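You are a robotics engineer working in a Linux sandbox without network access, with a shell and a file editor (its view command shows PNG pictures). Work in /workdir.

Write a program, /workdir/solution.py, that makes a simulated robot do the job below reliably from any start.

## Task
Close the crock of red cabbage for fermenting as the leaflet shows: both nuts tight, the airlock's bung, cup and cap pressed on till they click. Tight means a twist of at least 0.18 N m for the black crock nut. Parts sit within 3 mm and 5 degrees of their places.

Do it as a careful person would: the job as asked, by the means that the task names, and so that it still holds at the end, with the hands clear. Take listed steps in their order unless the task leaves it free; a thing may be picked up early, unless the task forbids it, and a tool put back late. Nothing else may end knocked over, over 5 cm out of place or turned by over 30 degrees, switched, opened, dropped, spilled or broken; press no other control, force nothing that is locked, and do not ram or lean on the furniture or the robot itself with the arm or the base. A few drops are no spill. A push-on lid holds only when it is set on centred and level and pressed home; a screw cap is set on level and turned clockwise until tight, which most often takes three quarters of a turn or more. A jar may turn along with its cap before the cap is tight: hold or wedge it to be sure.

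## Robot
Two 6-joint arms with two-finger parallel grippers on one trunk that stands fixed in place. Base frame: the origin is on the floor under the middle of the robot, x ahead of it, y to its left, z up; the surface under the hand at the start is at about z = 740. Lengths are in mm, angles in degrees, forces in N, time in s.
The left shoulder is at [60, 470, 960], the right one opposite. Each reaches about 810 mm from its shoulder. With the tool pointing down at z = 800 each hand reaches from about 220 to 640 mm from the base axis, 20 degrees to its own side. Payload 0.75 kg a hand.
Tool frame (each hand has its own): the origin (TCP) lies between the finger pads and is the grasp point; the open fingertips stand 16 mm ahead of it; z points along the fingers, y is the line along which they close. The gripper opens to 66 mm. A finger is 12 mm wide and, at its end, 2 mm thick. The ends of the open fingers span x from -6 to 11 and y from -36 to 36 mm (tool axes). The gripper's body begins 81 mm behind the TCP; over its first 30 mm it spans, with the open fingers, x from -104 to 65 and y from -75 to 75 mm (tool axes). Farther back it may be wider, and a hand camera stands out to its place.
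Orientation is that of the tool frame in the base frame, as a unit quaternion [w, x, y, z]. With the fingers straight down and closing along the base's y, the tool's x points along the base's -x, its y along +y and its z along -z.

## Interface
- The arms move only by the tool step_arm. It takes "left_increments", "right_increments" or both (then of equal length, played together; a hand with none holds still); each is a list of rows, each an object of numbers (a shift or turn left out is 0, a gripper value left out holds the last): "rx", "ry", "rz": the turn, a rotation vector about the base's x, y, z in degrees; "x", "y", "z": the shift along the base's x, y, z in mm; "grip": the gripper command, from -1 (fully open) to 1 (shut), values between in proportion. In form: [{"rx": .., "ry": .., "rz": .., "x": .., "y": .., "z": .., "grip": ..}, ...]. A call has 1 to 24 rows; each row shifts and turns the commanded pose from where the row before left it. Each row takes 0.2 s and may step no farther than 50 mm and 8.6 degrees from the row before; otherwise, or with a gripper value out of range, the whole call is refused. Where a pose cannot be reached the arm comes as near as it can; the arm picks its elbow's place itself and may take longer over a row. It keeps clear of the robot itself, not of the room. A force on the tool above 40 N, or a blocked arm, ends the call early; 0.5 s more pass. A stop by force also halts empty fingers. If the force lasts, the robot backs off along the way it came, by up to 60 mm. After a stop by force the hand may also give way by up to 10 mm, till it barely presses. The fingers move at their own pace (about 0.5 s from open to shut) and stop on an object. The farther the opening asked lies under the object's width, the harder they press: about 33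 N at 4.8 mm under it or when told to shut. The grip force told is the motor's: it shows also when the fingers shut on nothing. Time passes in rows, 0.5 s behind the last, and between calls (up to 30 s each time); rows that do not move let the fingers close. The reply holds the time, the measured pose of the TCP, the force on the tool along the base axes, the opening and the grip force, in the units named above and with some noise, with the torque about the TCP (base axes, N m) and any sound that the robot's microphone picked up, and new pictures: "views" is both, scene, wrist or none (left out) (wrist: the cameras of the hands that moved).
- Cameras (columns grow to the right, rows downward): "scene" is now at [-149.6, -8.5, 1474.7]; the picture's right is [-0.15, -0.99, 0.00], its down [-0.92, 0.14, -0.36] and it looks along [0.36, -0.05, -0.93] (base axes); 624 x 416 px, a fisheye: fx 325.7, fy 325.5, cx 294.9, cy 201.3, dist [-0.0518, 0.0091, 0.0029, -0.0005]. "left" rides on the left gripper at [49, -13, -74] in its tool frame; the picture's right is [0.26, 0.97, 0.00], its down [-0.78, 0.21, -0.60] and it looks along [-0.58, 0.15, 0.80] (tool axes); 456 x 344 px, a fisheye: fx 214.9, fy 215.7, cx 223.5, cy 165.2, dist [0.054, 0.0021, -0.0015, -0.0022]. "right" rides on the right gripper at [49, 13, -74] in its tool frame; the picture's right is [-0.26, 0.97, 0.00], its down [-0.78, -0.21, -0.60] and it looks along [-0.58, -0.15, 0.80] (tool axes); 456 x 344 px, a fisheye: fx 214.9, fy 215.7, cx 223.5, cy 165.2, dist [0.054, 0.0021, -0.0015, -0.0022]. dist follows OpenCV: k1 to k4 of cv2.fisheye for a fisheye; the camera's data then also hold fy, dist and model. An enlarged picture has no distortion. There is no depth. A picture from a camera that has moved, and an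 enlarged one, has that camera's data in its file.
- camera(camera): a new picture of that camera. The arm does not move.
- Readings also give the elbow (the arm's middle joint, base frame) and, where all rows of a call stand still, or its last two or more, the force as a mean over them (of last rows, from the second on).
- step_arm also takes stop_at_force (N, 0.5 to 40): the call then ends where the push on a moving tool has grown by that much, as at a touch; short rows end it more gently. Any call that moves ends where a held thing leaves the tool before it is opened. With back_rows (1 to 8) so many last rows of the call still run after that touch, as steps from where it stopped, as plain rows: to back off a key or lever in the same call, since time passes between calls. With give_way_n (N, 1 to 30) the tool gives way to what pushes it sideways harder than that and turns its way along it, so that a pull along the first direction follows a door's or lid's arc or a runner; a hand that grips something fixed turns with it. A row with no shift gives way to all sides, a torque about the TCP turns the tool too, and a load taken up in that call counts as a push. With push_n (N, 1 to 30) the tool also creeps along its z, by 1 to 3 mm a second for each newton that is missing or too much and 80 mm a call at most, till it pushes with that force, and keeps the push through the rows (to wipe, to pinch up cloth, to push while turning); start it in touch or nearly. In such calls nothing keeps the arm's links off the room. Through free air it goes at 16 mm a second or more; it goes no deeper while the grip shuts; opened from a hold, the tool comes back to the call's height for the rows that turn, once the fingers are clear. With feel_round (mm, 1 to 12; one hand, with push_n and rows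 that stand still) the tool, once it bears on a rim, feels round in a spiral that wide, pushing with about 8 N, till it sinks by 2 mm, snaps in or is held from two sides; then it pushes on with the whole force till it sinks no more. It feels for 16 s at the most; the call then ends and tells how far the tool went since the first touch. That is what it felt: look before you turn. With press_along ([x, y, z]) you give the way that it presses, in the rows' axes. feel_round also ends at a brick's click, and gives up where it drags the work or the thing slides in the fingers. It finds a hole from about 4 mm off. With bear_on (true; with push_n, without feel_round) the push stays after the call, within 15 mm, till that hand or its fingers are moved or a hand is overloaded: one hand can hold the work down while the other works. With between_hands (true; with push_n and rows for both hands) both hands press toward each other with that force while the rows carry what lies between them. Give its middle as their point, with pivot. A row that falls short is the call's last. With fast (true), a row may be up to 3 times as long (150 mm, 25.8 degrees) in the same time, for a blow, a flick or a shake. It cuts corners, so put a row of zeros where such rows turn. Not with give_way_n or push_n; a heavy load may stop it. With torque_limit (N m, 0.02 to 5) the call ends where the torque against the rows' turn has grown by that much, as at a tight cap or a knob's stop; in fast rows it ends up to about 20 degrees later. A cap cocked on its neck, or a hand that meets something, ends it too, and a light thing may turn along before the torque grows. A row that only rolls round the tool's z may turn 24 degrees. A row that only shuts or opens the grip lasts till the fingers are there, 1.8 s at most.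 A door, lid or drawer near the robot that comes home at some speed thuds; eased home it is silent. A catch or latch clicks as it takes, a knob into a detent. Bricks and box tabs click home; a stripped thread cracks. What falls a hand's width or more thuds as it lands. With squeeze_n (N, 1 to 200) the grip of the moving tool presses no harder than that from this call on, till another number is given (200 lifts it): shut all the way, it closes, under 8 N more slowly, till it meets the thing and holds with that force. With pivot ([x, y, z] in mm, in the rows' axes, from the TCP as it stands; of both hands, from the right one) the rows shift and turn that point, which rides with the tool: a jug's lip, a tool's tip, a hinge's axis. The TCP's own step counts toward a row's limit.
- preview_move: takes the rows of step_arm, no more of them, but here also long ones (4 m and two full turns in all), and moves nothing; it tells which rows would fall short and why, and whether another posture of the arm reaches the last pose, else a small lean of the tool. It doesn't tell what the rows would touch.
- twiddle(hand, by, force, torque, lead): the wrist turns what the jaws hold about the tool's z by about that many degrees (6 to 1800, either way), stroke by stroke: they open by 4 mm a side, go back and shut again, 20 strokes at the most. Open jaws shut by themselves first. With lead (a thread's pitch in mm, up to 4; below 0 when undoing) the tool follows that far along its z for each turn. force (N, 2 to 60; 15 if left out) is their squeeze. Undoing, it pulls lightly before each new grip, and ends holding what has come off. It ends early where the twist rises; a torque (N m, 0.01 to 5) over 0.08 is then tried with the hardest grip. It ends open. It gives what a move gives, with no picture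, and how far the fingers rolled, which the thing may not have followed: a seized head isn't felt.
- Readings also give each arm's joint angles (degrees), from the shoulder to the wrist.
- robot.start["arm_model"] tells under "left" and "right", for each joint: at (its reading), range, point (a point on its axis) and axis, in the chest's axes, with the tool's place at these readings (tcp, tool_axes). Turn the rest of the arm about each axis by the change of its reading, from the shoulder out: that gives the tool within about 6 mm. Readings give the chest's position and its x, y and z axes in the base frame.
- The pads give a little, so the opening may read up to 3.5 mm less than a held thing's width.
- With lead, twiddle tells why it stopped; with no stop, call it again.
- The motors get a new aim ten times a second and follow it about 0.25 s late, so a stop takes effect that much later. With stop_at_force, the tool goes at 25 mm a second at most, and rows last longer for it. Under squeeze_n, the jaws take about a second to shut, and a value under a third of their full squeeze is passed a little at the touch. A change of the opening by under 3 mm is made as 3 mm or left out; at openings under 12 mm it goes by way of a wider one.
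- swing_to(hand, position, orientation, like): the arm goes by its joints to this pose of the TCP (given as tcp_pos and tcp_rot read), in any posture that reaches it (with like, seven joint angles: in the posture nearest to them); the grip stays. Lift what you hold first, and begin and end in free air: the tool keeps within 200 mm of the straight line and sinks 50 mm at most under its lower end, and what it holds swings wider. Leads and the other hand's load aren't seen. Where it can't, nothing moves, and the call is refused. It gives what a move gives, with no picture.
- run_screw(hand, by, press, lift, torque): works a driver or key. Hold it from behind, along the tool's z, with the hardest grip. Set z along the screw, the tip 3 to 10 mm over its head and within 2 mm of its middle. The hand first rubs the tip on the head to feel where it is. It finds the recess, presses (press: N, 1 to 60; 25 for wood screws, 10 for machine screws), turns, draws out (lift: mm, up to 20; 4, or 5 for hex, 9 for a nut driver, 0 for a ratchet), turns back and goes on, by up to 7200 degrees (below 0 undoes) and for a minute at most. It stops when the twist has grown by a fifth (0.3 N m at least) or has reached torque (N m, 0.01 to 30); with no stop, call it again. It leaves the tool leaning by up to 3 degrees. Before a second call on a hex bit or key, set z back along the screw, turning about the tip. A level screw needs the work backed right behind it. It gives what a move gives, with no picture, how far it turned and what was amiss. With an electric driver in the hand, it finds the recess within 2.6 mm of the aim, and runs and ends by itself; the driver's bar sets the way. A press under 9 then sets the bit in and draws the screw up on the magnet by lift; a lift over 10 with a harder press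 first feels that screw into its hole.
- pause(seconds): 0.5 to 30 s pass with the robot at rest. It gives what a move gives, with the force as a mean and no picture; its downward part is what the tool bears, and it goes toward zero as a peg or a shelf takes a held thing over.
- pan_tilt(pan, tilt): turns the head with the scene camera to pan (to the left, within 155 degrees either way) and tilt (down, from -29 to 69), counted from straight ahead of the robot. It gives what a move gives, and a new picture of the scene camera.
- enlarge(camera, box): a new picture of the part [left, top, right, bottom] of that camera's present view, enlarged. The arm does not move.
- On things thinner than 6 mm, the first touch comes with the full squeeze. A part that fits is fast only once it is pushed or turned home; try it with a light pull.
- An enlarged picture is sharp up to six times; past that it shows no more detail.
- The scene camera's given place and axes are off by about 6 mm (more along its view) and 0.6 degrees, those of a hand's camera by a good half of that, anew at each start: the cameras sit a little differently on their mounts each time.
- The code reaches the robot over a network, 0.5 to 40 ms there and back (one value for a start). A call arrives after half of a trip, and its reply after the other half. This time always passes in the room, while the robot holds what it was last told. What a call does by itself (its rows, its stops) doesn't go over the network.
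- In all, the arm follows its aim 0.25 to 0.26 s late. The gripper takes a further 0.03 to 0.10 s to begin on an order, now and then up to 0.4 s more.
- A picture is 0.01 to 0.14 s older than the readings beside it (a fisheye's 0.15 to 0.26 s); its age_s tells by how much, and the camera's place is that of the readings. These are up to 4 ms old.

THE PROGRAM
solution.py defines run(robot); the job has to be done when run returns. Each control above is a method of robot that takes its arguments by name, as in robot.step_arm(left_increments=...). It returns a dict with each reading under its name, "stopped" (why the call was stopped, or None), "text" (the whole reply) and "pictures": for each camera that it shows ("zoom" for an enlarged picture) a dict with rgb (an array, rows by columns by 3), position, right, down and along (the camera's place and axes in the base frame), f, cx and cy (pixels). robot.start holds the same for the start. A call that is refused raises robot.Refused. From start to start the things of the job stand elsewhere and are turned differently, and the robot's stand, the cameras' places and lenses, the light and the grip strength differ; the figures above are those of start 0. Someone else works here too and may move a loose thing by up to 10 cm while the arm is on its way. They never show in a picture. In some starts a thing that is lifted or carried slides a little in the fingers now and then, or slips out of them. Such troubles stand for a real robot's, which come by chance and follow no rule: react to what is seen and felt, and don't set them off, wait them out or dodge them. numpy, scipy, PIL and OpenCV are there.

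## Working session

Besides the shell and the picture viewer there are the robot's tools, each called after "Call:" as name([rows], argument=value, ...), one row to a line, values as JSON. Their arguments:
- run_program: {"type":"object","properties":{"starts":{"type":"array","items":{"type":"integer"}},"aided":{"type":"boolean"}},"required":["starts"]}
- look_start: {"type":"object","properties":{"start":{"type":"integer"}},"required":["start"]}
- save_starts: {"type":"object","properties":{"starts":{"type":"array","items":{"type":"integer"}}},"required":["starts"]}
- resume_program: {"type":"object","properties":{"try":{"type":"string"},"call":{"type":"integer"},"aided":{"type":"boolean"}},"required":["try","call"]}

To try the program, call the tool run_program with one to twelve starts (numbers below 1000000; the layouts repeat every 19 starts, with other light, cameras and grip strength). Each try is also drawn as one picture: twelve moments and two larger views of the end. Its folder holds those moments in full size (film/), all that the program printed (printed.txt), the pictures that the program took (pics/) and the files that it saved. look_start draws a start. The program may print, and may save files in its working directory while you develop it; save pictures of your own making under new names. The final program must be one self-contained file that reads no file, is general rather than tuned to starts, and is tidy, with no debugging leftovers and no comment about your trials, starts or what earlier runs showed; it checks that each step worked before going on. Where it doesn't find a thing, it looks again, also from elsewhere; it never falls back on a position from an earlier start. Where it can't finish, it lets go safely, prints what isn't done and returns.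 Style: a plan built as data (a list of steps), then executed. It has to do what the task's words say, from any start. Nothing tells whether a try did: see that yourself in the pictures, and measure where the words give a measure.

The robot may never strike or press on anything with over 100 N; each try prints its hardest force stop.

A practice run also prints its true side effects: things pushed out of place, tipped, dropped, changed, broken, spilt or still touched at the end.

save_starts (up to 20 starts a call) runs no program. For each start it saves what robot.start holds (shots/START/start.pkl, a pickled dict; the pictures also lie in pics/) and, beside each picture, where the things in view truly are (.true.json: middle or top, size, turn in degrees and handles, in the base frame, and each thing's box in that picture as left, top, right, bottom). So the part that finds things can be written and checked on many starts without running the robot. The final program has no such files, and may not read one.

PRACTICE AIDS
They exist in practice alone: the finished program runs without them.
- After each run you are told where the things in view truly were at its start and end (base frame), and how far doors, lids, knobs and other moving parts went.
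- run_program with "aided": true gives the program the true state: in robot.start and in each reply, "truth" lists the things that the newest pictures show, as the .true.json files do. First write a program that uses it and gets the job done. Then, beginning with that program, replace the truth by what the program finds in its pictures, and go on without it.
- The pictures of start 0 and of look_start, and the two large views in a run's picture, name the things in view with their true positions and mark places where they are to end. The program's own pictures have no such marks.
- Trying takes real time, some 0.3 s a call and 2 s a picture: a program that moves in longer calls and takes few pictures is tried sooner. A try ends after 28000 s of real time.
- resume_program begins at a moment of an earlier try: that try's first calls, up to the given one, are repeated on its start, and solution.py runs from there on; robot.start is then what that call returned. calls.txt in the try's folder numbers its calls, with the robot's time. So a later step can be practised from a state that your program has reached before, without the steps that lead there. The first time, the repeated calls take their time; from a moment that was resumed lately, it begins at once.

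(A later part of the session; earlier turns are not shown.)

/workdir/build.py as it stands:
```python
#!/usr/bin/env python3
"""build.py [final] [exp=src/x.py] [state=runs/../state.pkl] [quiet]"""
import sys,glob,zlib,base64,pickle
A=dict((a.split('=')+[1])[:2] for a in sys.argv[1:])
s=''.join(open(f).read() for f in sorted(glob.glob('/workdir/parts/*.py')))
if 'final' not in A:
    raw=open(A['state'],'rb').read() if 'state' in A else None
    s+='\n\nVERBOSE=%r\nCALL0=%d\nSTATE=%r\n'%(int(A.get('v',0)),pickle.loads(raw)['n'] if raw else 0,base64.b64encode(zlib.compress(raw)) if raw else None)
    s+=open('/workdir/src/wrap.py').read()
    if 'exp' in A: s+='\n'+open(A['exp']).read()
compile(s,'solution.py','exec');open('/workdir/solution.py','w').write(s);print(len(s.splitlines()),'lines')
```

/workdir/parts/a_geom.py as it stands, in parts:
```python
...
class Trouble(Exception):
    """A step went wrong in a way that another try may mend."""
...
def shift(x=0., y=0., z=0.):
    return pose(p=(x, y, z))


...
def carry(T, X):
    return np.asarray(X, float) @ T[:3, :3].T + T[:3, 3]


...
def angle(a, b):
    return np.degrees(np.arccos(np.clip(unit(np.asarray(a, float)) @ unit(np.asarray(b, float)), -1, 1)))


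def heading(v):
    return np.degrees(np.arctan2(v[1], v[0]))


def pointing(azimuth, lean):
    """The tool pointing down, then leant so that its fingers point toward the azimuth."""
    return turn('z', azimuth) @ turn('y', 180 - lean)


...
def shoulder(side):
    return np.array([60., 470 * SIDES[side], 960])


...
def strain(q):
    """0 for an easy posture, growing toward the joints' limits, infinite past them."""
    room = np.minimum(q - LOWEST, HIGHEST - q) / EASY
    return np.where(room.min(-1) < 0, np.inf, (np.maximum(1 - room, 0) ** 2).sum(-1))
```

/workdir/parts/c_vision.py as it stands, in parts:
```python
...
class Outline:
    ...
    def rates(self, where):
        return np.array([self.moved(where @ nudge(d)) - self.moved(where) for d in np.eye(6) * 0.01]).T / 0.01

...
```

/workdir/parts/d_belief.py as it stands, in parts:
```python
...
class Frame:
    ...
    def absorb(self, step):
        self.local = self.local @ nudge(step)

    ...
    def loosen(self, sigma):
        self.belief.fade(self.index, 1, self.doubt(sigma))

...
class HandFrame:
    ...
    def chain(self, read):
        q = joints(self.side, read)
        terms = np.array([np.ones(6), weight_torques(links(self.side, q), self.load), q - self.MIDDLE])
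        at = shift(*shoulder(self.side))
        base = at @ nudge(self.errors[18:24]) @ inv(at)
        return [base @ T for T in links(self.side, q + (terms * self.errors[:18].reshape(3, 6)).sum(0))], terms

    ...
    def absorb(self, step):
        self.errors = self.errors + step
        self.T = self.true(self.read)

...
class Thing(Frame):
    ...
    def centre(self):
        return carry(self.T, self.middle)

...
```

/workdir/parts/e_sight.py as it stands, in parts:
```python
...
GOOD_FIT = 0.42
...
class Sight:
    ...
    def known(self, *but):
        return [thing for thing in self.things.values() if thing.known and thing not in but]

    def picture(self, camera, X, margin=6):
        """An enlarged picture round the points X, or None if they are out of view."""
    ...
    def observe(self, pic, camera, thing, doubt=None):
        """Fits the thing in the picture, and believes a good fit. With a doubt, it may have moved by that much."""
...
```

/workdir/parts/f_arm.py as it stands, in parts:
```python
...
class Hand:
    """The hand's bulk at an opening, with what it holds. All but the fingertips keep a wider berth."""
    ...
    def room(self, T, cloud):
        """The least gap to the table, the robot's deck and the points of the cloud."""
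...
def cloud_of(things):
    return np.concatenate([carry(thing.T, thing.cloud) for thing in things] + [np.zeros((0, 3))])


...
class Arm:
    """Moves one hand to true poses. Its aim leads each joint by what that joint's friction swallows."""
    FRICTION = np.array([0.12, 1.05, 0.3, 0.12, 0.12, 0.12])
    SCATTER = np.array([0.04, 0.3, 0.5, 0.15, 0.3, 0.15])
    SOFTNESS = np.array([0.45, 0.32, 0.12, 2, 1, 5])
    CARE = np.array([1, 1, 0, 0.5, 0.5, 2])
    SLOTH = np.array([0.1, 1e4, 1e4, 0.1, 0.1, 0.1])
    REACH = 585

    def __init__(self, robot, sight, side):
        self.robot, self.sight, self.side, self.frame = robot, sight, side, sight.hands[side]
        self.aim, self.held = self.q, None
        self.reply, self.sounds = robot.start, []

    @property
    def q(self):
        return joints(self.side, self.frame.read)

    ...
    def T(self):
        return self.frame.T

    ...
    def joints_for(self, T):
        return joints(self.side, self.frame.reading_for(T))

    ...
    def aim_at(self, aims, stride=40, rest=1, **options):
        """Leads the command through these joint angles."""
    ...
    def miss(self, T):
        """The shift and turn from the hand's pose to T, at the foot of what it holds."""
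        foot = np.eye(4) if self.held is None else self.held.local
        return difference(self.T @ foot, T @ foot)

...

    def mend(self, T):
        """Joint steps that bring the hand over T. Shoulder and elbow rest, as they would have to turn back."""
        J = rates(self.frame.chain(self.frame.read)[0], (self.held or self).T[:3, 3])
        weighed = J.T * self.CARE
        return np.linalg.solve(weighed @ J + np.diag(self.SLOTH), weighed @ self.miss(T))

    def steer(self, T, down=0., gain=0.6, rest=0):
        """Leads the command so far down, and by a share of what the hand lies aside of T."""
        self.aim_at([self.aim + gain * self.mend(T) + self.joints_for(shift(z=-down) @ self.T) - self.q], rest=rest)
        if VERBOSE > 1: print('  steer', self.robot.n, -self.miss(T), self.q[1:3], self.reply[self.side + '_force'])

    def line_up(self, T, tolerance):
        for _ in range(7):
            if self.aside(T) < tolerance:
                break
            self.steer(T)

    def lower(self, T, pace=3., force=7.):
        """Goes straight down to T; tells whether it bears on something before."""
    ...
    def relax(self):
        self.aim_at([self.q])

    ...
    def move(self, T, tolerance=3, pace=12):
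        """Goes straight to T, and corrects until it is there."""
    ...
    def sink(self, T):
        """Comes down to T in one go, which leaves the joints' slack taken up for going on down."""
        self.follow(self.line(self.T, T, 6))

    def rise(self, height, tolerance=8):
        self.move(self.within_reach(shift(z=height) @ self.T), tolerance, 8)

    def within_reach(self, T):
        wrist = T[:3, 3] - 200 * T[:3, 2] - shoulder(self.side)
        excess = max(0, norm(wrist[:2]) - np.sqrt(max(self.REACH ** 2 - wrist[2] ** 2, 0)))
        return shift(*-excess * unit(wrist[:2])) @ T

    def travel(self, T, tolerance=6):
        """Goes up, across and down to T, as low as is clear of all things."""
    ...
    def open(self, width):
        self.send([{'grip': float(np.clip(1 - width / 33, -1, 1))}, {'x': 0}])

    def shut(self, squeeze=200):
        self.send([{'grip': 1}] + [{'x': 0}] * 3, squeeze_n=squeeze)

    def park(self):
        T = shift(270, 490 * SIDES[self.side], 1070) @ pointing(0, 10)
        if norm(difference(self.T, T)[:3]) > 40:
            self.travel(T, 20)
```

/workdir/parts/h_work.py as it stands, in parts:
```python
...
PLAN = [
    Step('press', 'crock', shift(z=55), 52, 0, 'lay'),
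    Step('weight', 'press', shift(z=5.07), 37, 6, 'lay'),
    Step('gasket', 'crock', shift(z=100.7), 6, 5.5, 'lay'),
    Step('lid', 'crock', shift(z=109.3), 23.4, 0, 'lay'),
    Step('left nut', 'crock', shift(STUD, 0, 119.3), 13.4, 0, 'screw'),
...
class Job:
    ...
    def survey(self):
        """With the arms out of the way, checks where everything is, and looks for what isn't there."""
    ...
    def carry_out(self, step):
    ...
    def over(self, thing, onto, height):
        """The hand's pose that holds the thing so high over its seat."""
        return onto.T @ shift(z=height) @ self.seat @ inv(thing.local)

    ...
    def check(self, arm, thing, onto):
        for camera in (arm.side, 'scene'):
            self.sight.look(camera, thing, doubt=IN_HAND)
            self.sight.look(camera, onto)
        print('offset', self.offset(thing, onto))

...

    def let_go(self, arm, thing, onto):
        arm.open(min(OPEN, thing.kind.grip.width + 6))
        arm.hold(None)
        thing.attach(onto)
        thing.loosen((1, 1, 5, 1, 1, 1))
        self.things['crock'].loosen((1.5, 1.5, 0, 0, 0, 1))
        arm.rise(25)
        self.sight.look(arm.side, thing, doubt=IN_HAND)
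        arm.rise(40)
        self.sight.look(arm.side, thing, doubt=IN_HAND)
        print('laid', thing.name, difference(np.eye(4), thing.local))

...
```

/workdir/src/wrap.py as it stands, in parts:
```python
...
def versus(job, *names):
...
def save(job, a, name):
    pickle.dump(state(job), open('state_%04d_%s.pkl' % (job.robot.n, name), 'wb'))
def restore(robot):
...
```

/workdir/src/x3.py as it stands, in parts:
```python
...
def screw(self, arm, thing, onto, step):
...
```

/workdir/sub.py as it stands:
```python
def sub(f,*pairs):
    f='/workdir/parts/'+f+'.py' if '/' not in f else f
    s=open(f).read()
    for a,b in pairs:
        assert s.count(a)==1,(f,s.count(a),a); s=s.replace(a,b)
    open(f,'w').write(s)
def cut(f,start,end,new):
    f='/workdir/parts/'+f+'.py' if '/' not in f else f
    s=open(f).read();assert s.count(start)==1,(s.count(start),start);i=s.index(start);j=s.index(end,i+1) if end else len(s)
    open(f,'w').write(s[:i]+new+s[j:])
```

```bash
cd /workdir && cat src/wrap.py src/x1.py src/x3.py sub.py lg.py t3.py dev.py
```

```text
# ======================= development only
import pickle, base64, zlib, time, traceback
np.set_printoptions(precision=2, suppress=True, linewidth=200)
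class Spy:
    def __init__(s, robot):
        s.r, s.start, s.Refused, s.n, s.truth, s.log = robot, robot.start, robot.Refused, CALL0, {}, []
    def __getattr__(s, name):
        if name.startswith('__'): raise AttributeError(name)
        def call(**k):
            r = getattr(s.r, name)(**k); s.n += 1
            for t in r.get('truth') or []: s.truth[(t['name'], t['centre'][1] > 1e9)] = (s.n, t)
            if r.get('truth'): s.last_truth = r['truth']
            s.log.append((s.n, name, k, {a: b for a, b in r.items() if a != 'pictures'}))
            if name not in ('enlarge', 'camera', 'pan_tilt'):
                extra = [l for l in r['text'].split('\n') if not any(l.startswith(p) for p in ('t:', 'left_', 'right_', 'chest', 'head pan', 'truth', 'left joints allow', 'right joints allow'))]
                if any(e.strip() for e in extra): print('   [%d %s] %s' % (s.n, name, ' | '.join(extra)[:400]))
            return r
        return call
_observe, _picture = Sight.observe, Sight.picture
SHOWN = {'pic': None}
def flush():
    if SHOWN['pic'] is not None and SHOWN['tag']:
        cv2.imwrite('v%04d_%s.jpg' % (SHOWN['n'], SHOWN['cam']), SHOWN['im'][..., ::-1], [1, 88])
        if VERBOSE: print('   v%04d %s %s' % (SHOWN['n'], SHOWN['cam'], ' '.join(SHOWN['tag'])))
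    SHOWN['pic'] = None
def picture(self, camera, X, margin=6):
    flush(); pic = _picture(self, camera, X, margin)
    if pic is not None: SHOWN.update(pic=pic, n=self.robot.n, cam=camera, tag=[], im=pic.rgb.astype(np.uint8))
    return pic
def observe(self, pic, camera, thing, doubt=None):
    where = thing.seen_from(self.cameras[camera])[0]
    fit = _observe(self, pic, camera, thing, doubt)
    if SHOWN['pic'] is pic:
        SHOWN['tag'].append('%s:%.2f' % (thing.name[:3], fit.quality) + ('(%.1f,%.1f)' % (norm(fit.nudge[:3]), norm(fit.nudge[3:])) if fit.quality > GOOD_FIT else ''))
        if fit.outline is not None:
            at = where @ nudge(fit.nudge); w = fit.outline.match(at, 1.5)[1]
            for p, k in zip(pic.pixel(carry(at, fit.outline.X)), w):
                cv2.circle(SHOWN['im'], (int(p[0] * 16), int(p[1] * 16)), 14, (0, 255, 255) if k > .3 else (255, 0, 255), -1, cv2.LINE_AA, 4)
    return fit
Sight.observe, Sight.picture = observe, picture
def versus(job, *names):
    out = []
    for t in getattr(job.robot, 'last_truth', []):
        k = t['name'].split()[-1]
        ths = [th for th in job.sight.known() if th.name.split()[-1] == k and (not names or th.name in names)]
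        if k == 'leaflet': continue
        if not ths:
            if not names: out.append(k + ' UNKNOWN')
            continue
        th = min(ths, key=lambda th: norm(th.centre - t['centre']))
        out.append('%s %s t%.0f/%.0f' % (k, (th.centre - t['centre']).round(0).astype(int).tolist(), th.tilt, t['tilt']) + (' @%s %s' % (t['centre'], t['foot_top_z']) if names else ''))
    if out: print('   vs truth:', '; '.join(out))
def traced(cls, name, after=None):
    old = getattr(cls, name)
    def new(self, *a, **k):
        print('>> %d %s %s' % (self.robot.n, name, ' '.join(getattr(x, 'name', None) or getattr(x, 'side', None) or getattr(x, 'thing', '') for x in a if isinstance(x, (Thing, Arm, Step)))))
        if name in SAVE_AT: save(self, a, name)
        try: return old(self, *a, **k)
        finally:
            flush()
            if after: after(self, *a)
    setattr(cls, name, new)
def state(job):
    fr = [{k: v for k, v in f.__dict__.items() if k in ('local', 'errors', 'read', 'load', 'known', 'index')} for f in job.sight.belief.frames]
    F = job.sight.belief.frames
    return dict(n=job.robot.n, P=job.sight.belief.P, fr=fr, par=[F.index(f.parent) if getattr(f, 'parent', None) is not None else None for f in F],
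                table=job.sight.table, mounts=job.sight.mounts, widths=job.sight.widths,
                lenses={c: {**{k: v for k, v in l.items() if k != 'rgb'}, 'shape': np.shape(l['rgb'])} for c, l in job.sight.lenses.items()},
                arms={s: dict(aim=a.aim, held=a.held and a.held.name) for s, a in job.arms.items()},
                job={k: v for k, v in job.__dict__.items() if k not in ('robot', 'sight', 'things', 'arms')})
def save(job, a, name):
    pickle.dump(state(job), open('state_%04d_%s.pkl' % (job.robot.n, name), 'wb'))
def restore(robot):
    S = pickle.loads(zlib.decompress(base64.b64decode(STATE)))
    robot.start = {**robot.start, 'pictures': {c: {**l, 'rgb': np.zeros(l['shape'], np.uint8)} for c, l in S['lenses'].items()}}
    if 'left_tcp_pos' not in robot.start: robot.start.update({k: v for k, v in robot.pause(seconds=.5).items() if k != 'pictures'})
    job = Job(robot); W = job.sight; F = W.belief.frames
    W.belief.P, W.table, W.mounts, W.widths = S['P'], S['table'], S['mounts'], S['widths']
    for f, d, p in zip(F, S['fr'], S['par']):
        f.__dict__.update(d)
        if isinstance(f, HandFrame): f.absorb(0)
        else: f.parent = None if p is None else F[p]
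    for s, a in job.arms.items():
        d = S['arms'][s]; a.aim, a.held = d['aim'], d['held'] and job.things[d['held']]
    job.__dict__.update(S['job'])
    return job
SAVE_AT = ('carry_out', 'lay', 'screw', 'click')
for name in ('survey', 'calibrate'): traced(Job, name, lambda job, *a: versus(job))
for name in ('pick', 'bring', 'let_go', 'check'): traced(Job, name, lambda job, arm, thing, *a: versus(job, thing.name, *[x.name for x in a if isinstance(x, Thing)]))
for name in ('carry_out', 'lay', 'screw', 'click', 'set_down'):
    if hasattr(Job, name): traced(Job, name)
_run = run
def run(robot):
    spy = Spy(robot)
    try: (experiment if 'experiment' in globals() else _run)(spy)
    except Exception: print(traceback.format_exc()[-1200:])
    flush(); pickle.dump(spy.log, open('log.pkl', 'wb'))
def experiment(robot):
    job=Job(robot);job.begin()
    for step in PLAN[:4]: job.carry_out(step)
    job.survey();save(job,0,'end')
def nut_truth(job,thing,side):
    r=job.robot.camera(camera=side)
    t=min([t for t in r['truth'] if 'nut' in t['name']],key=lambda t:norm(thing.centre-t['centre']))
    c=[t for t in r['truth'] if t['name'].endswith('crock')]
    return t['centre'],t['yaw'],t['tilt'],c and (c[0]['centre'][:2],c[0]['yaw'])
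def swing(arm, seat, lean):
    azimuth = heading(seat[:3, 3] - shoulder(arm.side))
    half = min(75, np.degrees(np.arccos(1 - 14 / max(14, 200 * np.sin(np.radians(lean))))))
    def hand(yaw, lean):
        return shift(*carry(seat, [0, 0, 14])) @ pointing(azimuth + yaw, lean) @ shift(-2.8, 0, -10.5)
    def lift(yaw, lean): return arm.joints_for(hand(yaw, lean))[1]
    level, poses = lift(0.7 * half, lean), []
    for yaw in np.linspace(half, -half, 13):
        own = lean
        for _ in range(3):
            own -= (lift(yaw, own) - level) / (lift(yaw, own + 1) - lift(yaw, own))
        poses.append(hand(yaw, own))
    return poses
def led(path):
    return path + Arm.FRICTION * [1, 0, 1, 1, 1, 1] * np.clip(np.gradient(path, axis=0) / 0.15, -1, 1)
def screw(self, arm, thing, onto, step):
    print('bears',arm.lower(self.over(thing, onto, -3),2.5,6))
    arm.relax()
    arm.open(40);arm.hold(None);thing.attach(onto)
    poses=swing(arm,onto.T@step.seat,22);path=np.array([arm.joints_for(T) for T in poses]);print(path[::3])
    arm.rise(25);arm.move(shift(z=25)@poses[0]);arm.sink(shift(z=8)@poses[0]);arm.lower(poses[0]);arm.line_up(poses[0],.7)
    on,back=led(path),led(path[::-1])
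    bias=arm.aim-back[-1];bias[1]-=0.8
    for i in range(2):
        for name,aims,P in (('on',on,poses),('back',back,poses[::-1])):
            out=[]
            for k in range(0,12,3):
                arm.aim_at(list(aims[k+(k>0):k+4]+bias),rest=0);out.append(arm.miss(P[k+3])[:3])
            print(name,np.array(out).round(1).tolist(),arm.q[1])
        bias+=.7*arm.mend(poses[0])
    for i in range(40):
        m0=arm.miss(poses[0]);arm.shut(20);out=[];m1=arm.miss(poses[0])
        for k in range(0,12,3):
            arm.aim_at(list(on[k+(k>0):k+4]+bias),rest=0);out.append(arm.reply['left_ft_torque'][2])
            if out[-1]>.4: break
        m2=arm.miss(poses[-1]);w=arm.width
        arm.open(40);m3=arm.miss(poses[-1])
        print(i,'Mz',out,np.array([m0,m1,m2,m3])[:,:3].round(1).tolist(),w,nut_truth(self,thing,'left') if i%3==0 else '')
        if out[-1]>.4 or w<20: break
        arm.aim_at(list(back+bias),rest=0)
        bias+=.3*arm.mend(poses[0])
Job.screw=screw
def experiment(robot):
    job=restore(robot)
    job.screw(job.arms['left'],job.things['left nut'],job.things['crock'],PLAN[4])
def sub(f,*pairs):
    f='/workdir/parts/'+f+'.py' if '/' not in f else f
    s=open(f).read()
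    for a,b in pairs:
        assert s.count(a)==1,(f,s.count(a),a); s=s.replace(a,b)
    open(f,'w').write(s)
def cut(f,start,end,new):
    f='/workdir/parts/'+f+'.py' if '/' not in f else f
    s=open(f).read();assert s.count(start)==1,(s.count(start),start);i=s.index(start);j=s.index(end,i+1) if end else len(s)
    open(f,'w').write(s[:i]+new+s[j:])
import pickle,sys,numpy as np
np.set_printoptions(precision=1,suppress=True,linewidth=220,sign=' ')
d,side,a,b=sys.argv[1],sys.argv[2],int(sys.argv[3]),int(sys.argv[4])
L=pickle.load(open(f'runs/{d}/log.pkl','rb'))
for n,name,k,r in L:
    if a<=n<=b and side+'_tcp_pos' in r and name not in('enlarge',):
        rows=k.get(side+'_increments') or []
        inc=np.sum([[x.get(c,0) for c in('x','y','z','rx','ry','rz')] for x in rows] or [[0]*6],0)
        q=np.delete(r[side+'_joint angles'],2)
        print(n,name[:4],len(rows),'inc',inc,'p',np.array(r[side+'_tcp_pos']),'q',q,'F',np.array(r[side+'_force']),'w',r[side+'_gripper_width'],*([np.round(r[side+'_ft_torque'],2).tolist()] if len(sys.argv)>5 else []))
from dev import *
class Fake: pass
SEATS=[('press',0,55,70),('weight',0,72,55),('gasket',0,103,25),('lid',0,109,40),('left nut',1,119,25),('right nut',-1,119,25),('bung',0,124,30),('cup',0,132,30),('float',0,163,45),('cap',0,186,25)]
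def world(s):
    R=Fake();R.start=pickle.load(open(f'shots/{s}/start.pkl','rb'));W=Sight(R)
    TT=truth_things(W,json.load(open(glob.glob(f'shots/{s}/pics/*scene.true.json')[0]))['things'])
    for k,t in TT.items():
        th=W.things[k];th.known=True
        if k=='leaflet': th.put(shift(*t['centre'][:2],740)@turn('z',t['yaw']),[1]*6)
        elif t['tilt']>20: th.put(shift(*t['centre'])@turn('z',t['yaw'])@turn('y',t['tilt'])@shift(*-th.middle),[1]*6)
        else: th.put(shift(*t['centre'][:2],t['foot_top_z'][0])@turn('z',t['yaw']),[1]*6)
    W.table=np.float32([[280,-400],[800,-400],[800,400],[280,400]])
    return W,TT
if __name__=='__main__':
  for s in map(int,sys.argv[1:]):
    W,TT=world(s);out=[];t0=time.time()
    C=W.things['crock'].T
    if C[1,0]<0: C=C@turn('z',180)
    for k,side,z,lift in SEATS:
        th=W.things[k];goal=C@shift(side*STUD,0,z)
        if not th.known: out.append(k+' ?');continue
        o=k[:3]+' '
        for _ in range(3):
            try: w=Chooser(W,th,goal,lift).best()
            except Trouble: o+='NONE';break
            o+=f"{w.side[0]}{w.cost:.1f}/{np.degrees(np.arcsin(-w.grasp[2,0])):.0f}"
            if w.goal is goal: break
            th.put(w.goal,[1]*6);o+='>'
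        out.append(o)
        th.put(goal,[1]*6)
    print(s,round(time.time()-t0),' '.join(out),TT['cup']['tilt'],TT['cup']['yaw'],TT['cup']['centre'])
import sys,pickle,glob,json,time
sys.path.insert(0,'/workdir')
exec(''.join(open(f).read() for f in sorted(glob.glob('/workdir/parts/*.py'))))
from mont import mont
np.set_printoptions(precision=2,suppress=True,linewidth=170)
def draw(pic,fits,up=1):
    im=cv2.resize(pic.rgb.astype(np.uint8),None,fx=up,fy=up,interpolation=cv2.INTER_CUBIC)
    for f,where in fits:
        o=f.outline
        if o is None: continue
        w=o.match(where,1.5)[1]
        for p,k in zip((pic.pixel(carry(where,o.X))+.5)*up-.5,w): cv2.circle(im,(int(p[0]*16),int(p[1]*16)),16,(0,255,255) if k>.3 else (255,0,255),-1,cv2.LINE_AA,4)
    return im
def truth_things(W,truth):
    nuts=['left nut','right nut'];out={}
    for t in sorted(truth,key=lambda t:-t['centre'][1]):
        k=t['name'].split()[-1]
        if k=='nut': k=nuts.pop(0)
        if k in W.things: out[k]=t
    return out
```

View /workdir/start0/pics/000_scene.png

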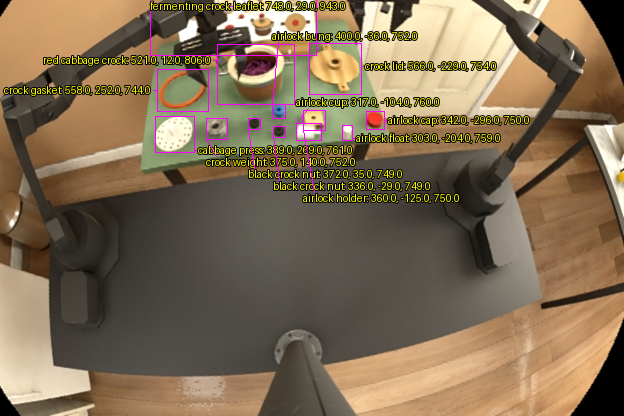

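```bash
cd /workdir && cat > parts/g_wind.py <<'EOF'
# ---------------------------------------------------------------- Turning a nut

class Winder:
    """Turns a nut clockwise in strokes about its stud. The shoulder rests, as it would stick where it turns back."""
    GAP, PITCH, SQUEEZE = 42, 1.25, 20

    def __init__(self, sight, arms, nut, seat):
        self.sight, self.nut, self.seat = sight, nut, seat
        self.crock, self.lid = sight.things['crock'], sight.things['lid']
        self.home, self.bias = self.place, np.zeros(6)
        hand, cloud = Hand(self.GAP), cloud_of(sight.known(nut))
        for self.lean, self.arm in product(range(0, 50, 3), arms):
            self.half = min(75, np.degrees(np.arccos(1 - 14 / max(14, 200 * np.sin(np.radians(self.lean))))))
            middle = self.arm.joints_for(self.hand_at(self.home, 0.7 * self.half, self.lean))
            if middle[2] > 52:
                self.plan(middle[1])
                if np.isfinite(strain(self.path)).all() and min(hand.room(T, cloud) for T in self.poses) > 0:
                    return
        raise Trouble('no hand can turn the ' + nut.name)

    @property
    def place(self):
        return np.r_[self.nut.centre[:2], (self.crock.T @ self.seat)[2, 3] + 14]

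    @property
    def gap(self):
        """How far the nut stands over its seat."""
        return self.nut.local[2, 3] - self.seat[2, 3]

    def hand_at(self, place, yaw, lean):
        azimuth = heading(self.home - shoulder(self.arm.side))
        return shift(*place) @ pointing(azimuth + yaw, lean) @ shift(-2.8, 0, -10.5)

    def plan(self, level):
        """Lays out a stroke with the shoulder at this angle. It draws the nut a little toward where it first was."""
        pull, self.poses = np.clip(0.5 * (self.home - self.place), -1.2, 1.2), []
        for share in np.linspace(0, 1, 13):
            at, yaw, lean = self.place + share * pull, self.half * (1 - 2 * share), self.lean
            for _ in range(3):
                a, b = [self.arm.joints_for(self.hand_at(at, yaw, lean + more))[1] for more in (0, 1)]
                lean -= np.clip((a - level) / (b - a), -6, 6)
            self.poses.append(self.hand_at(at, yaw, lean))
        self.path = np.array([self.arm.joints_for(T) for T in self.poses])
        self.lead = Arm.FRICTION * np.clip(np.gradient(self.path, axis=0) / 0.15, -1, 1) * [1, 0, 1, 1, 1, 1]

    def aims(self, way):
        """The commands along the stroke (1) or back (-1)."""
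        return list(self.path + way * self.lead + self.bias)[::way]

    def look(self):
        pic = self.sight.picture(self.arm.side, carry(self.nut.T, self.nut.cloud), 45)
        self.sight.observe(pic, self.arm.side, self.lid)
        if self.sight.observe(pic, self.arm.side, self.nut).quality < GOOD_FIT:
            raise Trouble('the %s is not on its stud' % self.nut.name)

    def approach(self):
        arm = self.arm
        arm.open(self.GAP)
        arm.travel(arm.within_reach(shift(z=40) @ self.poses[0]))
        self.look()
        self.plan(self.path[0, 1])
        arm.move(arm.within_reach(shift(z=35) @ self.poses[0]), 4)
        arm.sink(shift(z=14) @ self.poses[0])
        arm.line_up(self.poses[0], 1.5)
        arm.lower(self.poses[0], 5)

    def stroke(self, parts):
        """One stroke and the way back. Gives the twist felt at the end of each of its parts."""
        arm, twists = self.arm, []
        self.look()
        self.plan(arm.q[1])
        for _ in range(5):
            if norm(arm.miss(self.poses[0])[:3] * [1, 1, 0.4]) < 0.9:
                break
            self.bias += arm.aim - self.aims(-1)[-1] + 0.6 * arm.mend(self.poses[0], True)
            self.bias[1] = 0
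            arm.aim_at(self.aims(-1)[-1:], rest=0)
        m0 = arm.miss(self.poses[0])[:3]
        arm.shut(self.SQUEEZE)
        for aims in np.array_split(self.aims(1), parts):
            arm.aim_at(list(aims), rest=0)
            twists.append(arm.reply[arm.side + '_ft_torque'][2])
        print('  stroke', self.robot_n(), 'gap %.1f' % self.gap, 'drift', (self.place - self.home)[:2], 'miss', m0, arm.miss(self.poses[-1])[:3], twists, arm.width)
        arm.open(self.GAP)
        arm.aim_at(self.aims(-1), rest=0)
        self.nut.absorb(np.r_[0, 0, -self.PITCH * self.half / 180, 0, 0, 0])
        self.nut.loosen((0, 0, 0.2, 0, 0, 0))
        self.crock.loosen((1, 1, 0, 0, 0, 0.7))
        return twists

    def robot_n(self): return self.sight.robot.n


EOF
cat > tmp/ed.py <<'EOF'
from sub import *
cut('f_arm','    def mend(self','    def steer(','''    def mend(self, T, height=False):
        """Joint steps that bring the hand over T, or to its height too. The shoulder rests, as it would stick."""
        J = rates(self.frame.chain(self.frame.read)[0], (self.held or self).T[:3, 3])
        weighed = J.T * [1, 1, 0.5 * height, 0.5, 0.5, 2]
        sloth = np.diag([0.1, 1e4, 0.1 if height else 1e4, 0.1, 0.1, 0.1])
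        return np.linalg.solve(weighed @ J + sloth, weighed @ self.miss(T))

''')
sub('f_arm',('''    CARE = np.array([1, 1, 0, 0.5, 0.5, 2])
    SLOTH = np.array([0.1, 1e4, 1e4, 0.1, 0.1, 0.1])
''',''))
sub('h_work',('''    def let_go(self''','''    def screw(self, arm, nut, crock, step):
        arm.lower(self.over(nut, crock, -3), 2.5, 6)
        arm.relax()
        self.check(arm, nut, crock)
        self.let_go(arm, nut, crock)
        winder = self.winder(step)
        for _ in range(50):
            if winder.gap < 1:
                break
            winder.stroke(1)
        winder.arm.rise(50)

    def winder(self, step):
        winder = Winder(self.sight, self.arms.values(), self.things[step.thing], step.seat)
        print('winder', winder.arm.side, winder.lean, winder.half)
        for arm in self.arms.values():
            if arm is not winder.arm:
                arm.park()
        winder.approach()
        return winder

    def let_go(self'''))
EOF
PYTHONPATH=. python3 tmp/ed.py
cat > src/x4.py <<'EOF'
def experiment(robot):
    job=restore(robot)
    for step in PLAN[4:6]: job.carry_out(step)
    job.survey();versus(job,'left nut','right nut','lid','crock');save(job,0,'end')
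EOF
python3 build.py exp=src/x4.py state=runs/019_start3/state_0370_end.pkl v=0
```

```text
1578 lines
```

Call:
resume_program(try="019_start3", call=370, aided=true)

```text
start 3: the program ran to its end; ended at 1119 s after 538 calls; force stops 0; side effects: kraut nut0 is still touched; kraut nut0 does not stay where it was left; picture: runs/023_start3/film.png
truly, at the start (base frame, mm): red cabbage crock middle [475.0, 70.0, 806.0], turned -90.0 degrees; cabbage press middle [298.0, 314.0, 761.0], turned -91.0 degrees; crock weight middle [321.0, 197.0, 752.0], turned -70.0 degrees; crock gasket middle [502.0, 302.0, 744.0], turned 51.0 degrees; crock lid middle [513.0, -156.0, 754.0], turned 2.0 degrees; airlock float middle [362.0, -68.0, 759.0], turned 119.0 degrees; black crock nut middle [286.0, 86.0, 749.0], turned -68.0 degrees; black crock nut middle [357.0, 27.0, 749.0], turned -15.0 degrees; airlock bung middle [345.0, 99.0, 752.0], turned -121.0 degrees; airlock cup middle [282.0, -151.0, 760.0], turned 141.0 degrees; airlock cap middle [316.0, -211.0, 750.0], turned -20.0 degrees; airlock holder middle [297.0, -58.0, 750.0], turned -82.0 degrees; fermenting crock leaflet middle [677.0, 80.0, 943.0], turned -90.0 degrees
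truly, at the end (base frame, mm): red cabbage crock middle [482.0, 42.0, 819.0], turned -99.0 degrees; crock gasket middle [486.0, 50.0, 856.0], turned -16.0 degrees; crock lid middle [487.0, 53.0, 874.0], turned 81.0 degrees; airlock float middle [362.0, -68.0, 759.0], turned 119.0 degrees; black crock nut middle [473.0, -38.0, 899.0], turned 80.0 degrees; black crock nut middle [501.0, 146.0, 861.0], turned -69.0 degrees; airlock bung middle [345.0, 99.0, 752.0], turned -121.0 degrees; airlock cup middle [282.0, -151.0, 760.0], turned 141.0 degrees; airlock cap middle [316.0, -211.0, 750.0], turned -20.0 degrees; airlock holder middle [297.0, -58.0, 750.0], turned -82.0 degrees; fermenting crock leaflet middle [685.0, 88.0, 943.0], turned -87.0 degrees; light switch rocker middle [784.0, -150.0, 1193.0], turned to 7.0 degrees (shut -7.0, open 7.0)
truly, parts that move: light switch rocker turns from -7 (shut) to 7 (open) degrees: 7 at the start, 7 to 7 on the way, 7 at the end
 1.49 6.48] [0.07] 29.2
  stroke 852 gap 2.0 drift [ -3.03 -10.78] miss [0.63 2.19 5.69] [ 2.57  1.98 -1.04] [0.07] 28.5
  stroke 862 gap 1.8 drift [ -1.   -11.18] miss [0.23 1.3  0.88] [ -2.5    4.76 -10.88] [0.12] 29.2
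  stroke 871 gap 1.5 drift [  1.29 -13.64] miss [-0.04  0.01 -1.87] [0.46 7.89 2.19] [0.0] 28.5
   [881 step_arm] stopped in row 12 (right hand): the held thing left the tool; the commanded pose is now the measured one
Trying again: the right arm was stopped: stopped in row 12 (right hand): the held thing left the tool; the commanded pose is now the measured one
>> 883 survey 
   vs truth: crock [6, 3, 1] t0/0; gasket [7, 3, 3] t1/0; lid [5, 4, 1] t0/0; float [6, 1, 0] t0/0; nut [12, 3, 1] t0/0; nut [-3, 6, 0] t1/0; bung [4, 3, 0] t0/0; cup [6, 1, -1] t81/85; cap [5, 0, 1] t0/0
>> 887 pick right right nut
gripped right nut 28.1 31.9
   [907 step_arm] stops so far: 1 | stopped in row 5 (right hand): the arm was blocked; the commanded pose is now the measured one
   vs truth: nut [8, 3, 2] t1/12 @[473.0, -38.0, 899.0] [887.0, 912.0]; nut [-20, -181, 41] t1/12 @[501.0, 146.0, 860.0] [847.0, 874.0]
Trying again: the right arm was stopped: stopped in row 5 (right hand): the arm was blocked; the commanded pose is now the measured one
   [908 step_arm] stops so far: 1
lution.py", line 1010, in move
    self.follow(self.line(self.T, T, pace))
    ~~~~~~~~~~~^^^^^^^^^^^^^^^^^^^^^^^^^^^^
  File "solution.py", line 953, in follow
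    self.aim_at(aims, rest=rest)
    ~~~~~~~~~~~^^^^^^^^^^^^^^^^^
  File "solution.py", line 942, in aim_at
    raise Trouble('the %s arm was stopped: %s' % (self.side, stopped))
<run_path>.Trouble: the right arm was stopped: stopped in row 5 (right hand): the arm was blocked; the commanded pose is now the measured one

During handling of the above exception, another exception occurred:

Traceback (most recent call last):
  File "solution.py", line 1571, in run
    try: (experiment if 'experiment' in globals() else _run)(spy)
         ~~~~~~~~~~~~~~~~~~~~~~~~~~~~~~~~~~~~~~~~~~~~~~~~~~~^^^^^
  File "solution.py", line 1577, in experiment
    for step in PLAN[4:6]: job.carry_out(step)
                           ~~~~~~~~~~~~~^^^^^^
  File "solution.py", line 1534, in new
    try: return old(self, *a, **k)
                ~~~^^^^^^^^^^^^^^^
  File "solution.py", line 1326, in carry_out
    self.recover()
    ~~~~~~~~~~~~^^
  File "solution.py", line 1333, in recover
    raise RuntimeError('still held')
RuntimeError: still held
```

```bash
cd /workdir && cut -c1-220 runs/023_start3/printed.txt | head -100
```

```text
>> 370 carry_out left nut
>> 370 survey 
   vs truth: crock [5, 2, 1] t0/0; gasket [6, 1, 3] t1/0; lid [5, 2, 0] t0/0; float [6, 0, 0] t0/0; nut [4, 2, 0] t0/0; nut [5, 1, 0] t0/0; bung [4, 2, 0] t0/0; cup [5, 1, -1] t81/85; cap [5, -1, 1] t0/0
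>> 371 pick left left nut
gripped left nut 28.9 32.1
   vs truth: nut [75, -57, 40] t0/0 @[286.0, 86.0, 749.0] [740.0, 758.0]; nut [4, 2, 0] t0/0 @[357.0, 27.0, 789.0] [780.0, 798.0]
>> 391 bring left left nut crock left nut
>> 394 check left left nut crock
offset [-0.43  0.45 55.16 -0.17  0.46  0.08]
   vs truth: crock [5, 2, 1] t0/0 @[475.0, 70.0, 806.0] [740.0, 873.0]; nut [194, 82, 174] t1/0 @[286.0, 86.0, 749.0] [740.0, 758.0]; nut [6, 3, 0] t1/0 @[474.0, 165.0, 923.0] [914.0, 932.0]
>> 399 check left left nut crock
offset [-0.08  1.06 31.7  -0.   -0.1  -0.1 ]
   vs truth: crock [5, 2, 1] t0/0 @[475.0, 70.0, 806.0] [740.0, 873.0]; nut [194, 83, 151] t0/0 @[286.0, 86.0, 749.0] [740.0, 758.0]; nut [5, 3, 1] t0/0 @[475.0, 166.0, 899.0] [890.0, 908.0]
>> 407 check left left nut crock
offset [-0.54  0.2  21.03  0.05 -0.08 -0.13]
   vs truth: crock [5, 2, 1] t0/0 @[475.0, 70.0, 806.0] [740.0, 873.0]; nut [194, 82, 140] t0/0 @[286.0, 86.0, 749.0] [740.0, 758.0]; nut [6, 3, 1] t0/0 @[474.0, 165.0, 888.0] [879.0, 898.0]
   vs truth: crock [5, 2, 1] t0/0 @[475.0, 70.0, 806.0] [740.0, 873.0]; nut [195, 81, 138] t0/0 @[286.0, 86.0, 749.0] [740.0, 758.0]; nut [5, 2, 1] t0/0 @[476.0, 165.0, 886.0] [877.0, 895.0]
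>> 418 screw left left nut crock left nut
>> 428 check left left nut crock
offset [-0.06  0.58  6.12 -0.03 -0.2   0.07]
   vs truth: crock [5, 2, 1] t0/0 @[475.0, 70.0, 806.0] [740.0, 873.0]; nut [194, 82, 125] t0/0 @[286.0, 86.0, 749.0] [740.0, 758.0]; nut [5, 3, 0] t0/0 @[475.0, 165.0, 874.0] [865.0, 883.0]
>> 432 let_go left left nut crock
laid left nut [  95.12    0.32  125.13    0.07    0.15 -159.85]
   vs truth: crock [5, 2, 1] t0/0 @[475.0, 70.0, 806.0] [740.0, 873.0]; nut [194, 82, 125] t0/0 @[286.0, 86.0, 749.0] [740.0, 758.0]; nut [5, 3, 0] t0/0 @[475.0, 165.0, 874.0] [865.0, 883.0]
winder left 0 75
  stroke 457 gap 5.5 drift [ 0.05 -0.2 ] miss [ 0.34 -0.11  1.16] [-0.2  -0.77 -2.33] [0.03] 29.2
  stroke 467 gap 5.1 drift [-1.65 -0.38] miss [-0.25  0.63 -0.74] [-1.27 -0.69 -2.2 ] [0.0] 29.2
  stroke 476 gap 4.7 drift [-0.99  0.22] miss [0.36 0.09 1.81] [-2.26  0.56 -0.69] [0.05] 29.2
  stroke 486 gap 4.3 drift [1.31 0.59] miss [-0.08 -0.49  1.78] [ 0.32  1.03 -0.55] [0.02] 29.2
  stroke 498 gap 3.8 drift [0.4  0.71] miss [ 0.03 -0.3   0.02] [-1.68 -0.48 -1.92] [-0.01] 28.5
  stroke 509 gap 3.3 drift [1.05 0.52] miss [ 0.03 -0.67 -0.79] [-2.07  1.48 -3.01] [0.0] 28.9
  stroke 521 gap 2.9 drift [2.4  0.71] miss [-0.17 -1.05  0.52] [-0.62  2.45 -3.26] [0.14] 28.9
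  stroke 532 gap 2.6 drift [3.15 1.13] miss [ 0.48 -0.11  0.05] [-0.7   2.6  -5.13] [0.15] 28.9
  stroke 543 gap 2.3 drift [3.44 1.49] miss [-0.28  0.18  0.06] [-1.84 -0.46 -2.71] [0.11] 28.9
  stroke 553 gap 2.0 drift [4.14 3.02] miss [ 0.01  0.88 -0.33] [-0.69  0.43 -3.46] [0.18] 28.9
  stroke 560 gap 1.6 drift [3.75 3.36] miss [-0.34  0.69 -0.5 ] [-1.51  0.93 -6.13] [0.13] 28.5
  stroke 568 gap 1.2 drift [3.93 3.75] miss [0.22 0.82 0.71] [-0.82 -0.83 -2.03] [0.17] 28.9
>> 572 carry_out right nut
>> 572 survey 
   vs truth: crock [5, 1, 1] t0/0; gasket [6, 0, 3] t1/0; lid [4, 1, 1] t0/0; float [5, 0, 0] t0/0; nut [4, 1, 0] t0/0; nut [4, 1, 0] t1/0; bung [4, 2, 0] t0/0; cup [5, 0, -1] t81/85; cap [4, -1, 1] t0/0
>> 575 pick right right nut
gripped right nut 28.9 31.7
   vs truth: nut [4, 0, -1] t1/0 @[286.0, 85.0, 788.0] [778.0, 797.0]; nut [-188, -86, -82] t1/0 @[478.0, 171.0, 869.0] [860.0, 878.0]
>> 597 bring right right nut crock right nut
>> 598 check right right nut crock
offset [ 0.89  4.   54.64 -0.1   0.01 -0.37]
   vs truth: crock [5, 2, 1] t0/0 @[476.0, 76.0, 806.0] [740.0, 873.0]; nut [5, 1, 0] t0/0 @[476.0, -15.0, 923.0] [914.0, 932.0]; nut [3, -185, 54] t0/0 @[478.0, 171.0, 869.0] [860.0, 878.0]
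>> 604 check right right nut crock
offset [ 1.56 -0.99 32.22  0.04 -0.11  0.15]
   vs truth: crock [5, 2, 1] t0/0 @[476.0, 76.0, 806.0] [740.0, 873.0]; nut [5, 2, 1] t0/0 @[476.0, -20.0, 900.0] [891.0, 909.0]; nut [3, -189, 32] t0/0 @[478.0, 171.0, 869.0] [860.0, 878.0]
>> 621 check right right nut crock
offset [ 0.85 -0.35 18.89  0.6  -0.55 -0.22]
   vs truth: crock [5, 2, 1] t0/0 @[476.0, 76.0, 806.0] [740.0, 873.0]; nut [5, 2, 1] t1/1 @[475.0, -20.0, 887.0] [877.0, 896.0]; nut [2, -189, 19] t1/0 @[478.0, 171.0, 869.0] [860.0, 878.0]
   vs truth: crock [5, 2, 1] t0/0 @[476.0, 76.0, 806.0] [740.0, 873.0]; nut [5, 1, 1] t1/1 @[475.0, -19.0, 887.0] [878.0, 896.0]; nut [2, -189, 19] t1/0 @[478.0, 171.0, 869.0] [860.0, 878.0]
>> 629 screw right right nut crock right nut
>> 640 check right right nut crock
offset [-0.05 -0.05  6.11  1.01 -0.59  0.16]
   vs truth: crock [5, 2, 1] t0/0 @[476.0, 76.0, 806.0] [740.0, 873.0]; nut [6, 1, 1] t1/0 @[474.0, -19.0, 874.0] [865.0, 883.0]; nut [2, -189, 6] t1/0 @[478.0, 171.0, 869.0] [860.0, 878.0]
>> 644 let_go right right nut crock
laid right nut [-95.62   1.04 125.35   0.14  -0.31 -99.85]
   vs truth: crock [5, 2, 1] t0/0 @[476.0, 76.0, 806.0] [740.0, 873.0]; nut [5, 2, 1] t0/0 @[474.0, -19.0, 874.0] [865.0, 883.0]; nut [1, -188, 6] t0/0 @[478.0, 171.0, 869.0] [860.0, 878.0]
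winder right 21 36.421599439179474
  stroke 662 gap 6.4 drift [ 0.04 -0.06] miss [ 0.29 -0.32  0.58] [3.83 1.35 3.1 ] [0.07] 28.5
  stroke 672 gap 6.1 drift [-1.9  -1.01] miss [-1.35 -0.8  -2.  ] [ 0.57  0.58 -0.13] [0.07] 28.9
  stroke 682 gap 5.8 drift [-2.96 -1.34] miss [-1.74  0.82 -0.42] [-0.16  0.71 -1.04] [0.11] 28.5
  stroke 692 gap 5.3 drift [-3.09 -1.89] miss [-0.33  0.57  0.03] [0.47 0.73 0.97] [0.12] 28.9
  stroke 702 gap 5.1 drift [-1.83 -1.01] miss [0.81 1.23 2.06] [0.42 1.12 1.92] [0.13] 28.9
  stroke 711 gap 4.9 drift [-0.65 -1.46] miss [-0.19  0.42  0.85] [-1.33  0.65  0.14] [-0.03] 28.5
  stroke 719 gap 4.7 drift [ 0.59 -1.28] miss [-0.71  0.44  0.14] [-2.1   0.95 -0.51] [0.1] 29.2
  stroke 729 gap 4.5 drift [ 1.85 -0.98] miss [-0.19  0.37  1.97] [-0.44  1.21  1.68] [0.08] 28.5
  stroke 739 gap 4.3 drift [ 1.86 -1.22] miss [-2.53  0.19 -4.45] [-3.04  1.08 -1.14] [0.13] 29.2
  stroke 747 gap 4.1 drift [ 2.76 -1.52] miss [-0.2  -0.47  0.77] [-0.7   2.11  1.16] [0.06] 28.5
  stroke 757 gap 3.9 drift [ 1.92 -2.25] miss [-0.44 -0.63 -0.98] [-2.01  1.59 -0.91] [0.01] 29.2
  stroke 765 gap 3.7 drift [ 2.   -2.68] miss [0.05 0.1  2.14] [-1.33  1.31  3.14] [0.03] 28.5
  stroke 775 gap 3.5 drift [ 3.17 -2.48] miss [-0.69  0.87  3.6 ] [ -6.85  -5.13 -18.75] [0.02] 28.5
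  stroke 785 gap 3.1 drift [ 3.61 -2.5 ] miss [-0.38 -0.56 -5.13] [ -7.92  -2.08 -17.92] [-0.1] 29.2
  stroke 794 gap 3.6 drift [-1.48 -5.92] miss [-0.6  -0.28  1.23] [-0.84  2.74 -6.1 ] [0.13] 28.9
  stroke 804 gap 3.0 drift [-5.9  -9.72] miss [ 0.34  0.18 -1.32] [ 0.7   2.81 -0.39] [0.09] 28.5
  stroke 812 gap 2.7 drift [ -6.33 -10.96] miss [ 0.09 -0.38  1.94] [0.88 1.47 1.9 ] [0.09] 29.2
  stroke 822 gap 2.5 drift [ -6.1  -10.84] miss [-1.12  0.82 -2.14] [-1.29  1.58 -1.56] [0.1] 28.5
  stroke 832 gap 2.2 drift [ -5.2  -10.87] miss [0.32 0.83 3.86] [0.89 1.25 0.68] [0.1] 28.9
  stroke 842 gap 2.2 drift [ -5.04 -11.23] miss [0.18 0.57 3.62] [1.18 1.49 6.48] [0.07] 29.2
  stroke 852 gap 2.0 drift [ -3.03 -10.78] miss [0.63 2.19 5.69] [ 2.57  1.98 -1.04] [0.07] 28.5
  stroke 862 gap 1.8 drift [ -1.   -11.18] miss [0.23 1.3  0.88] [ -2.5    4.76 -10.88] [0.12] 29.2
  stroke 871 gap 1.5 drift [  1.29 -13.64] miss [-0.04  0.01 -1.87] [0.46 7.89 2.19] [0.0] 28.5
   [881 step_arm] stopped in row 12 (right hand): the held thing left the tool; the commanded pose is now the measured one
Trying again: the right arm was stopped: stopped in row 12 (right hand): the held thing left the tool; the commanded pose is now the measured one
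>> 883 survey 
   vs truth: crock [6, 3, 1] t0/0; gasket [7, 3, 3] t1/0; lid [5, 4, 1] t0/0; float [6, 1, 0] t0/0; nut [12, 3, 1] t0/0; nut [-3, 6, 0] t1/0; bung [4, 3, 0] t0/0; cup [6, 1, -1] t81/85; cap [5, 0, 1] t0/0
>> 887 pick right right nut
gripped right nut 28.1 31.9
   [907 step_arm] stops so far: 1 | stopped in row 5 (right hand): the arm was blocked; the commanded pose is now the measured one
   vs truth: nut [8, 3, 2] t1/12 @[473.0, -38.0, 899.0] [887.0, 912.0]; nut [-20, -181, 41] t1/12 @[501.0, 146.0, 860.0] [847.0, 874.0]
Trying again: the right arm was stopped: stopped in row 5 (right hand): the arm was blocked; the commanded pose is now the measured one
   [908 step_arm] stops so far: 1
lution.py", line 1010, in move
    self.follow(self.line(self.T, T, pace))
    ~~~~~~~~~~~^^^^^^^^^^^^^^^^^^^^^^^^^^^^
  File "solution.py", line 953, in follow
    self.aim_at(aims, rest=rest)
```

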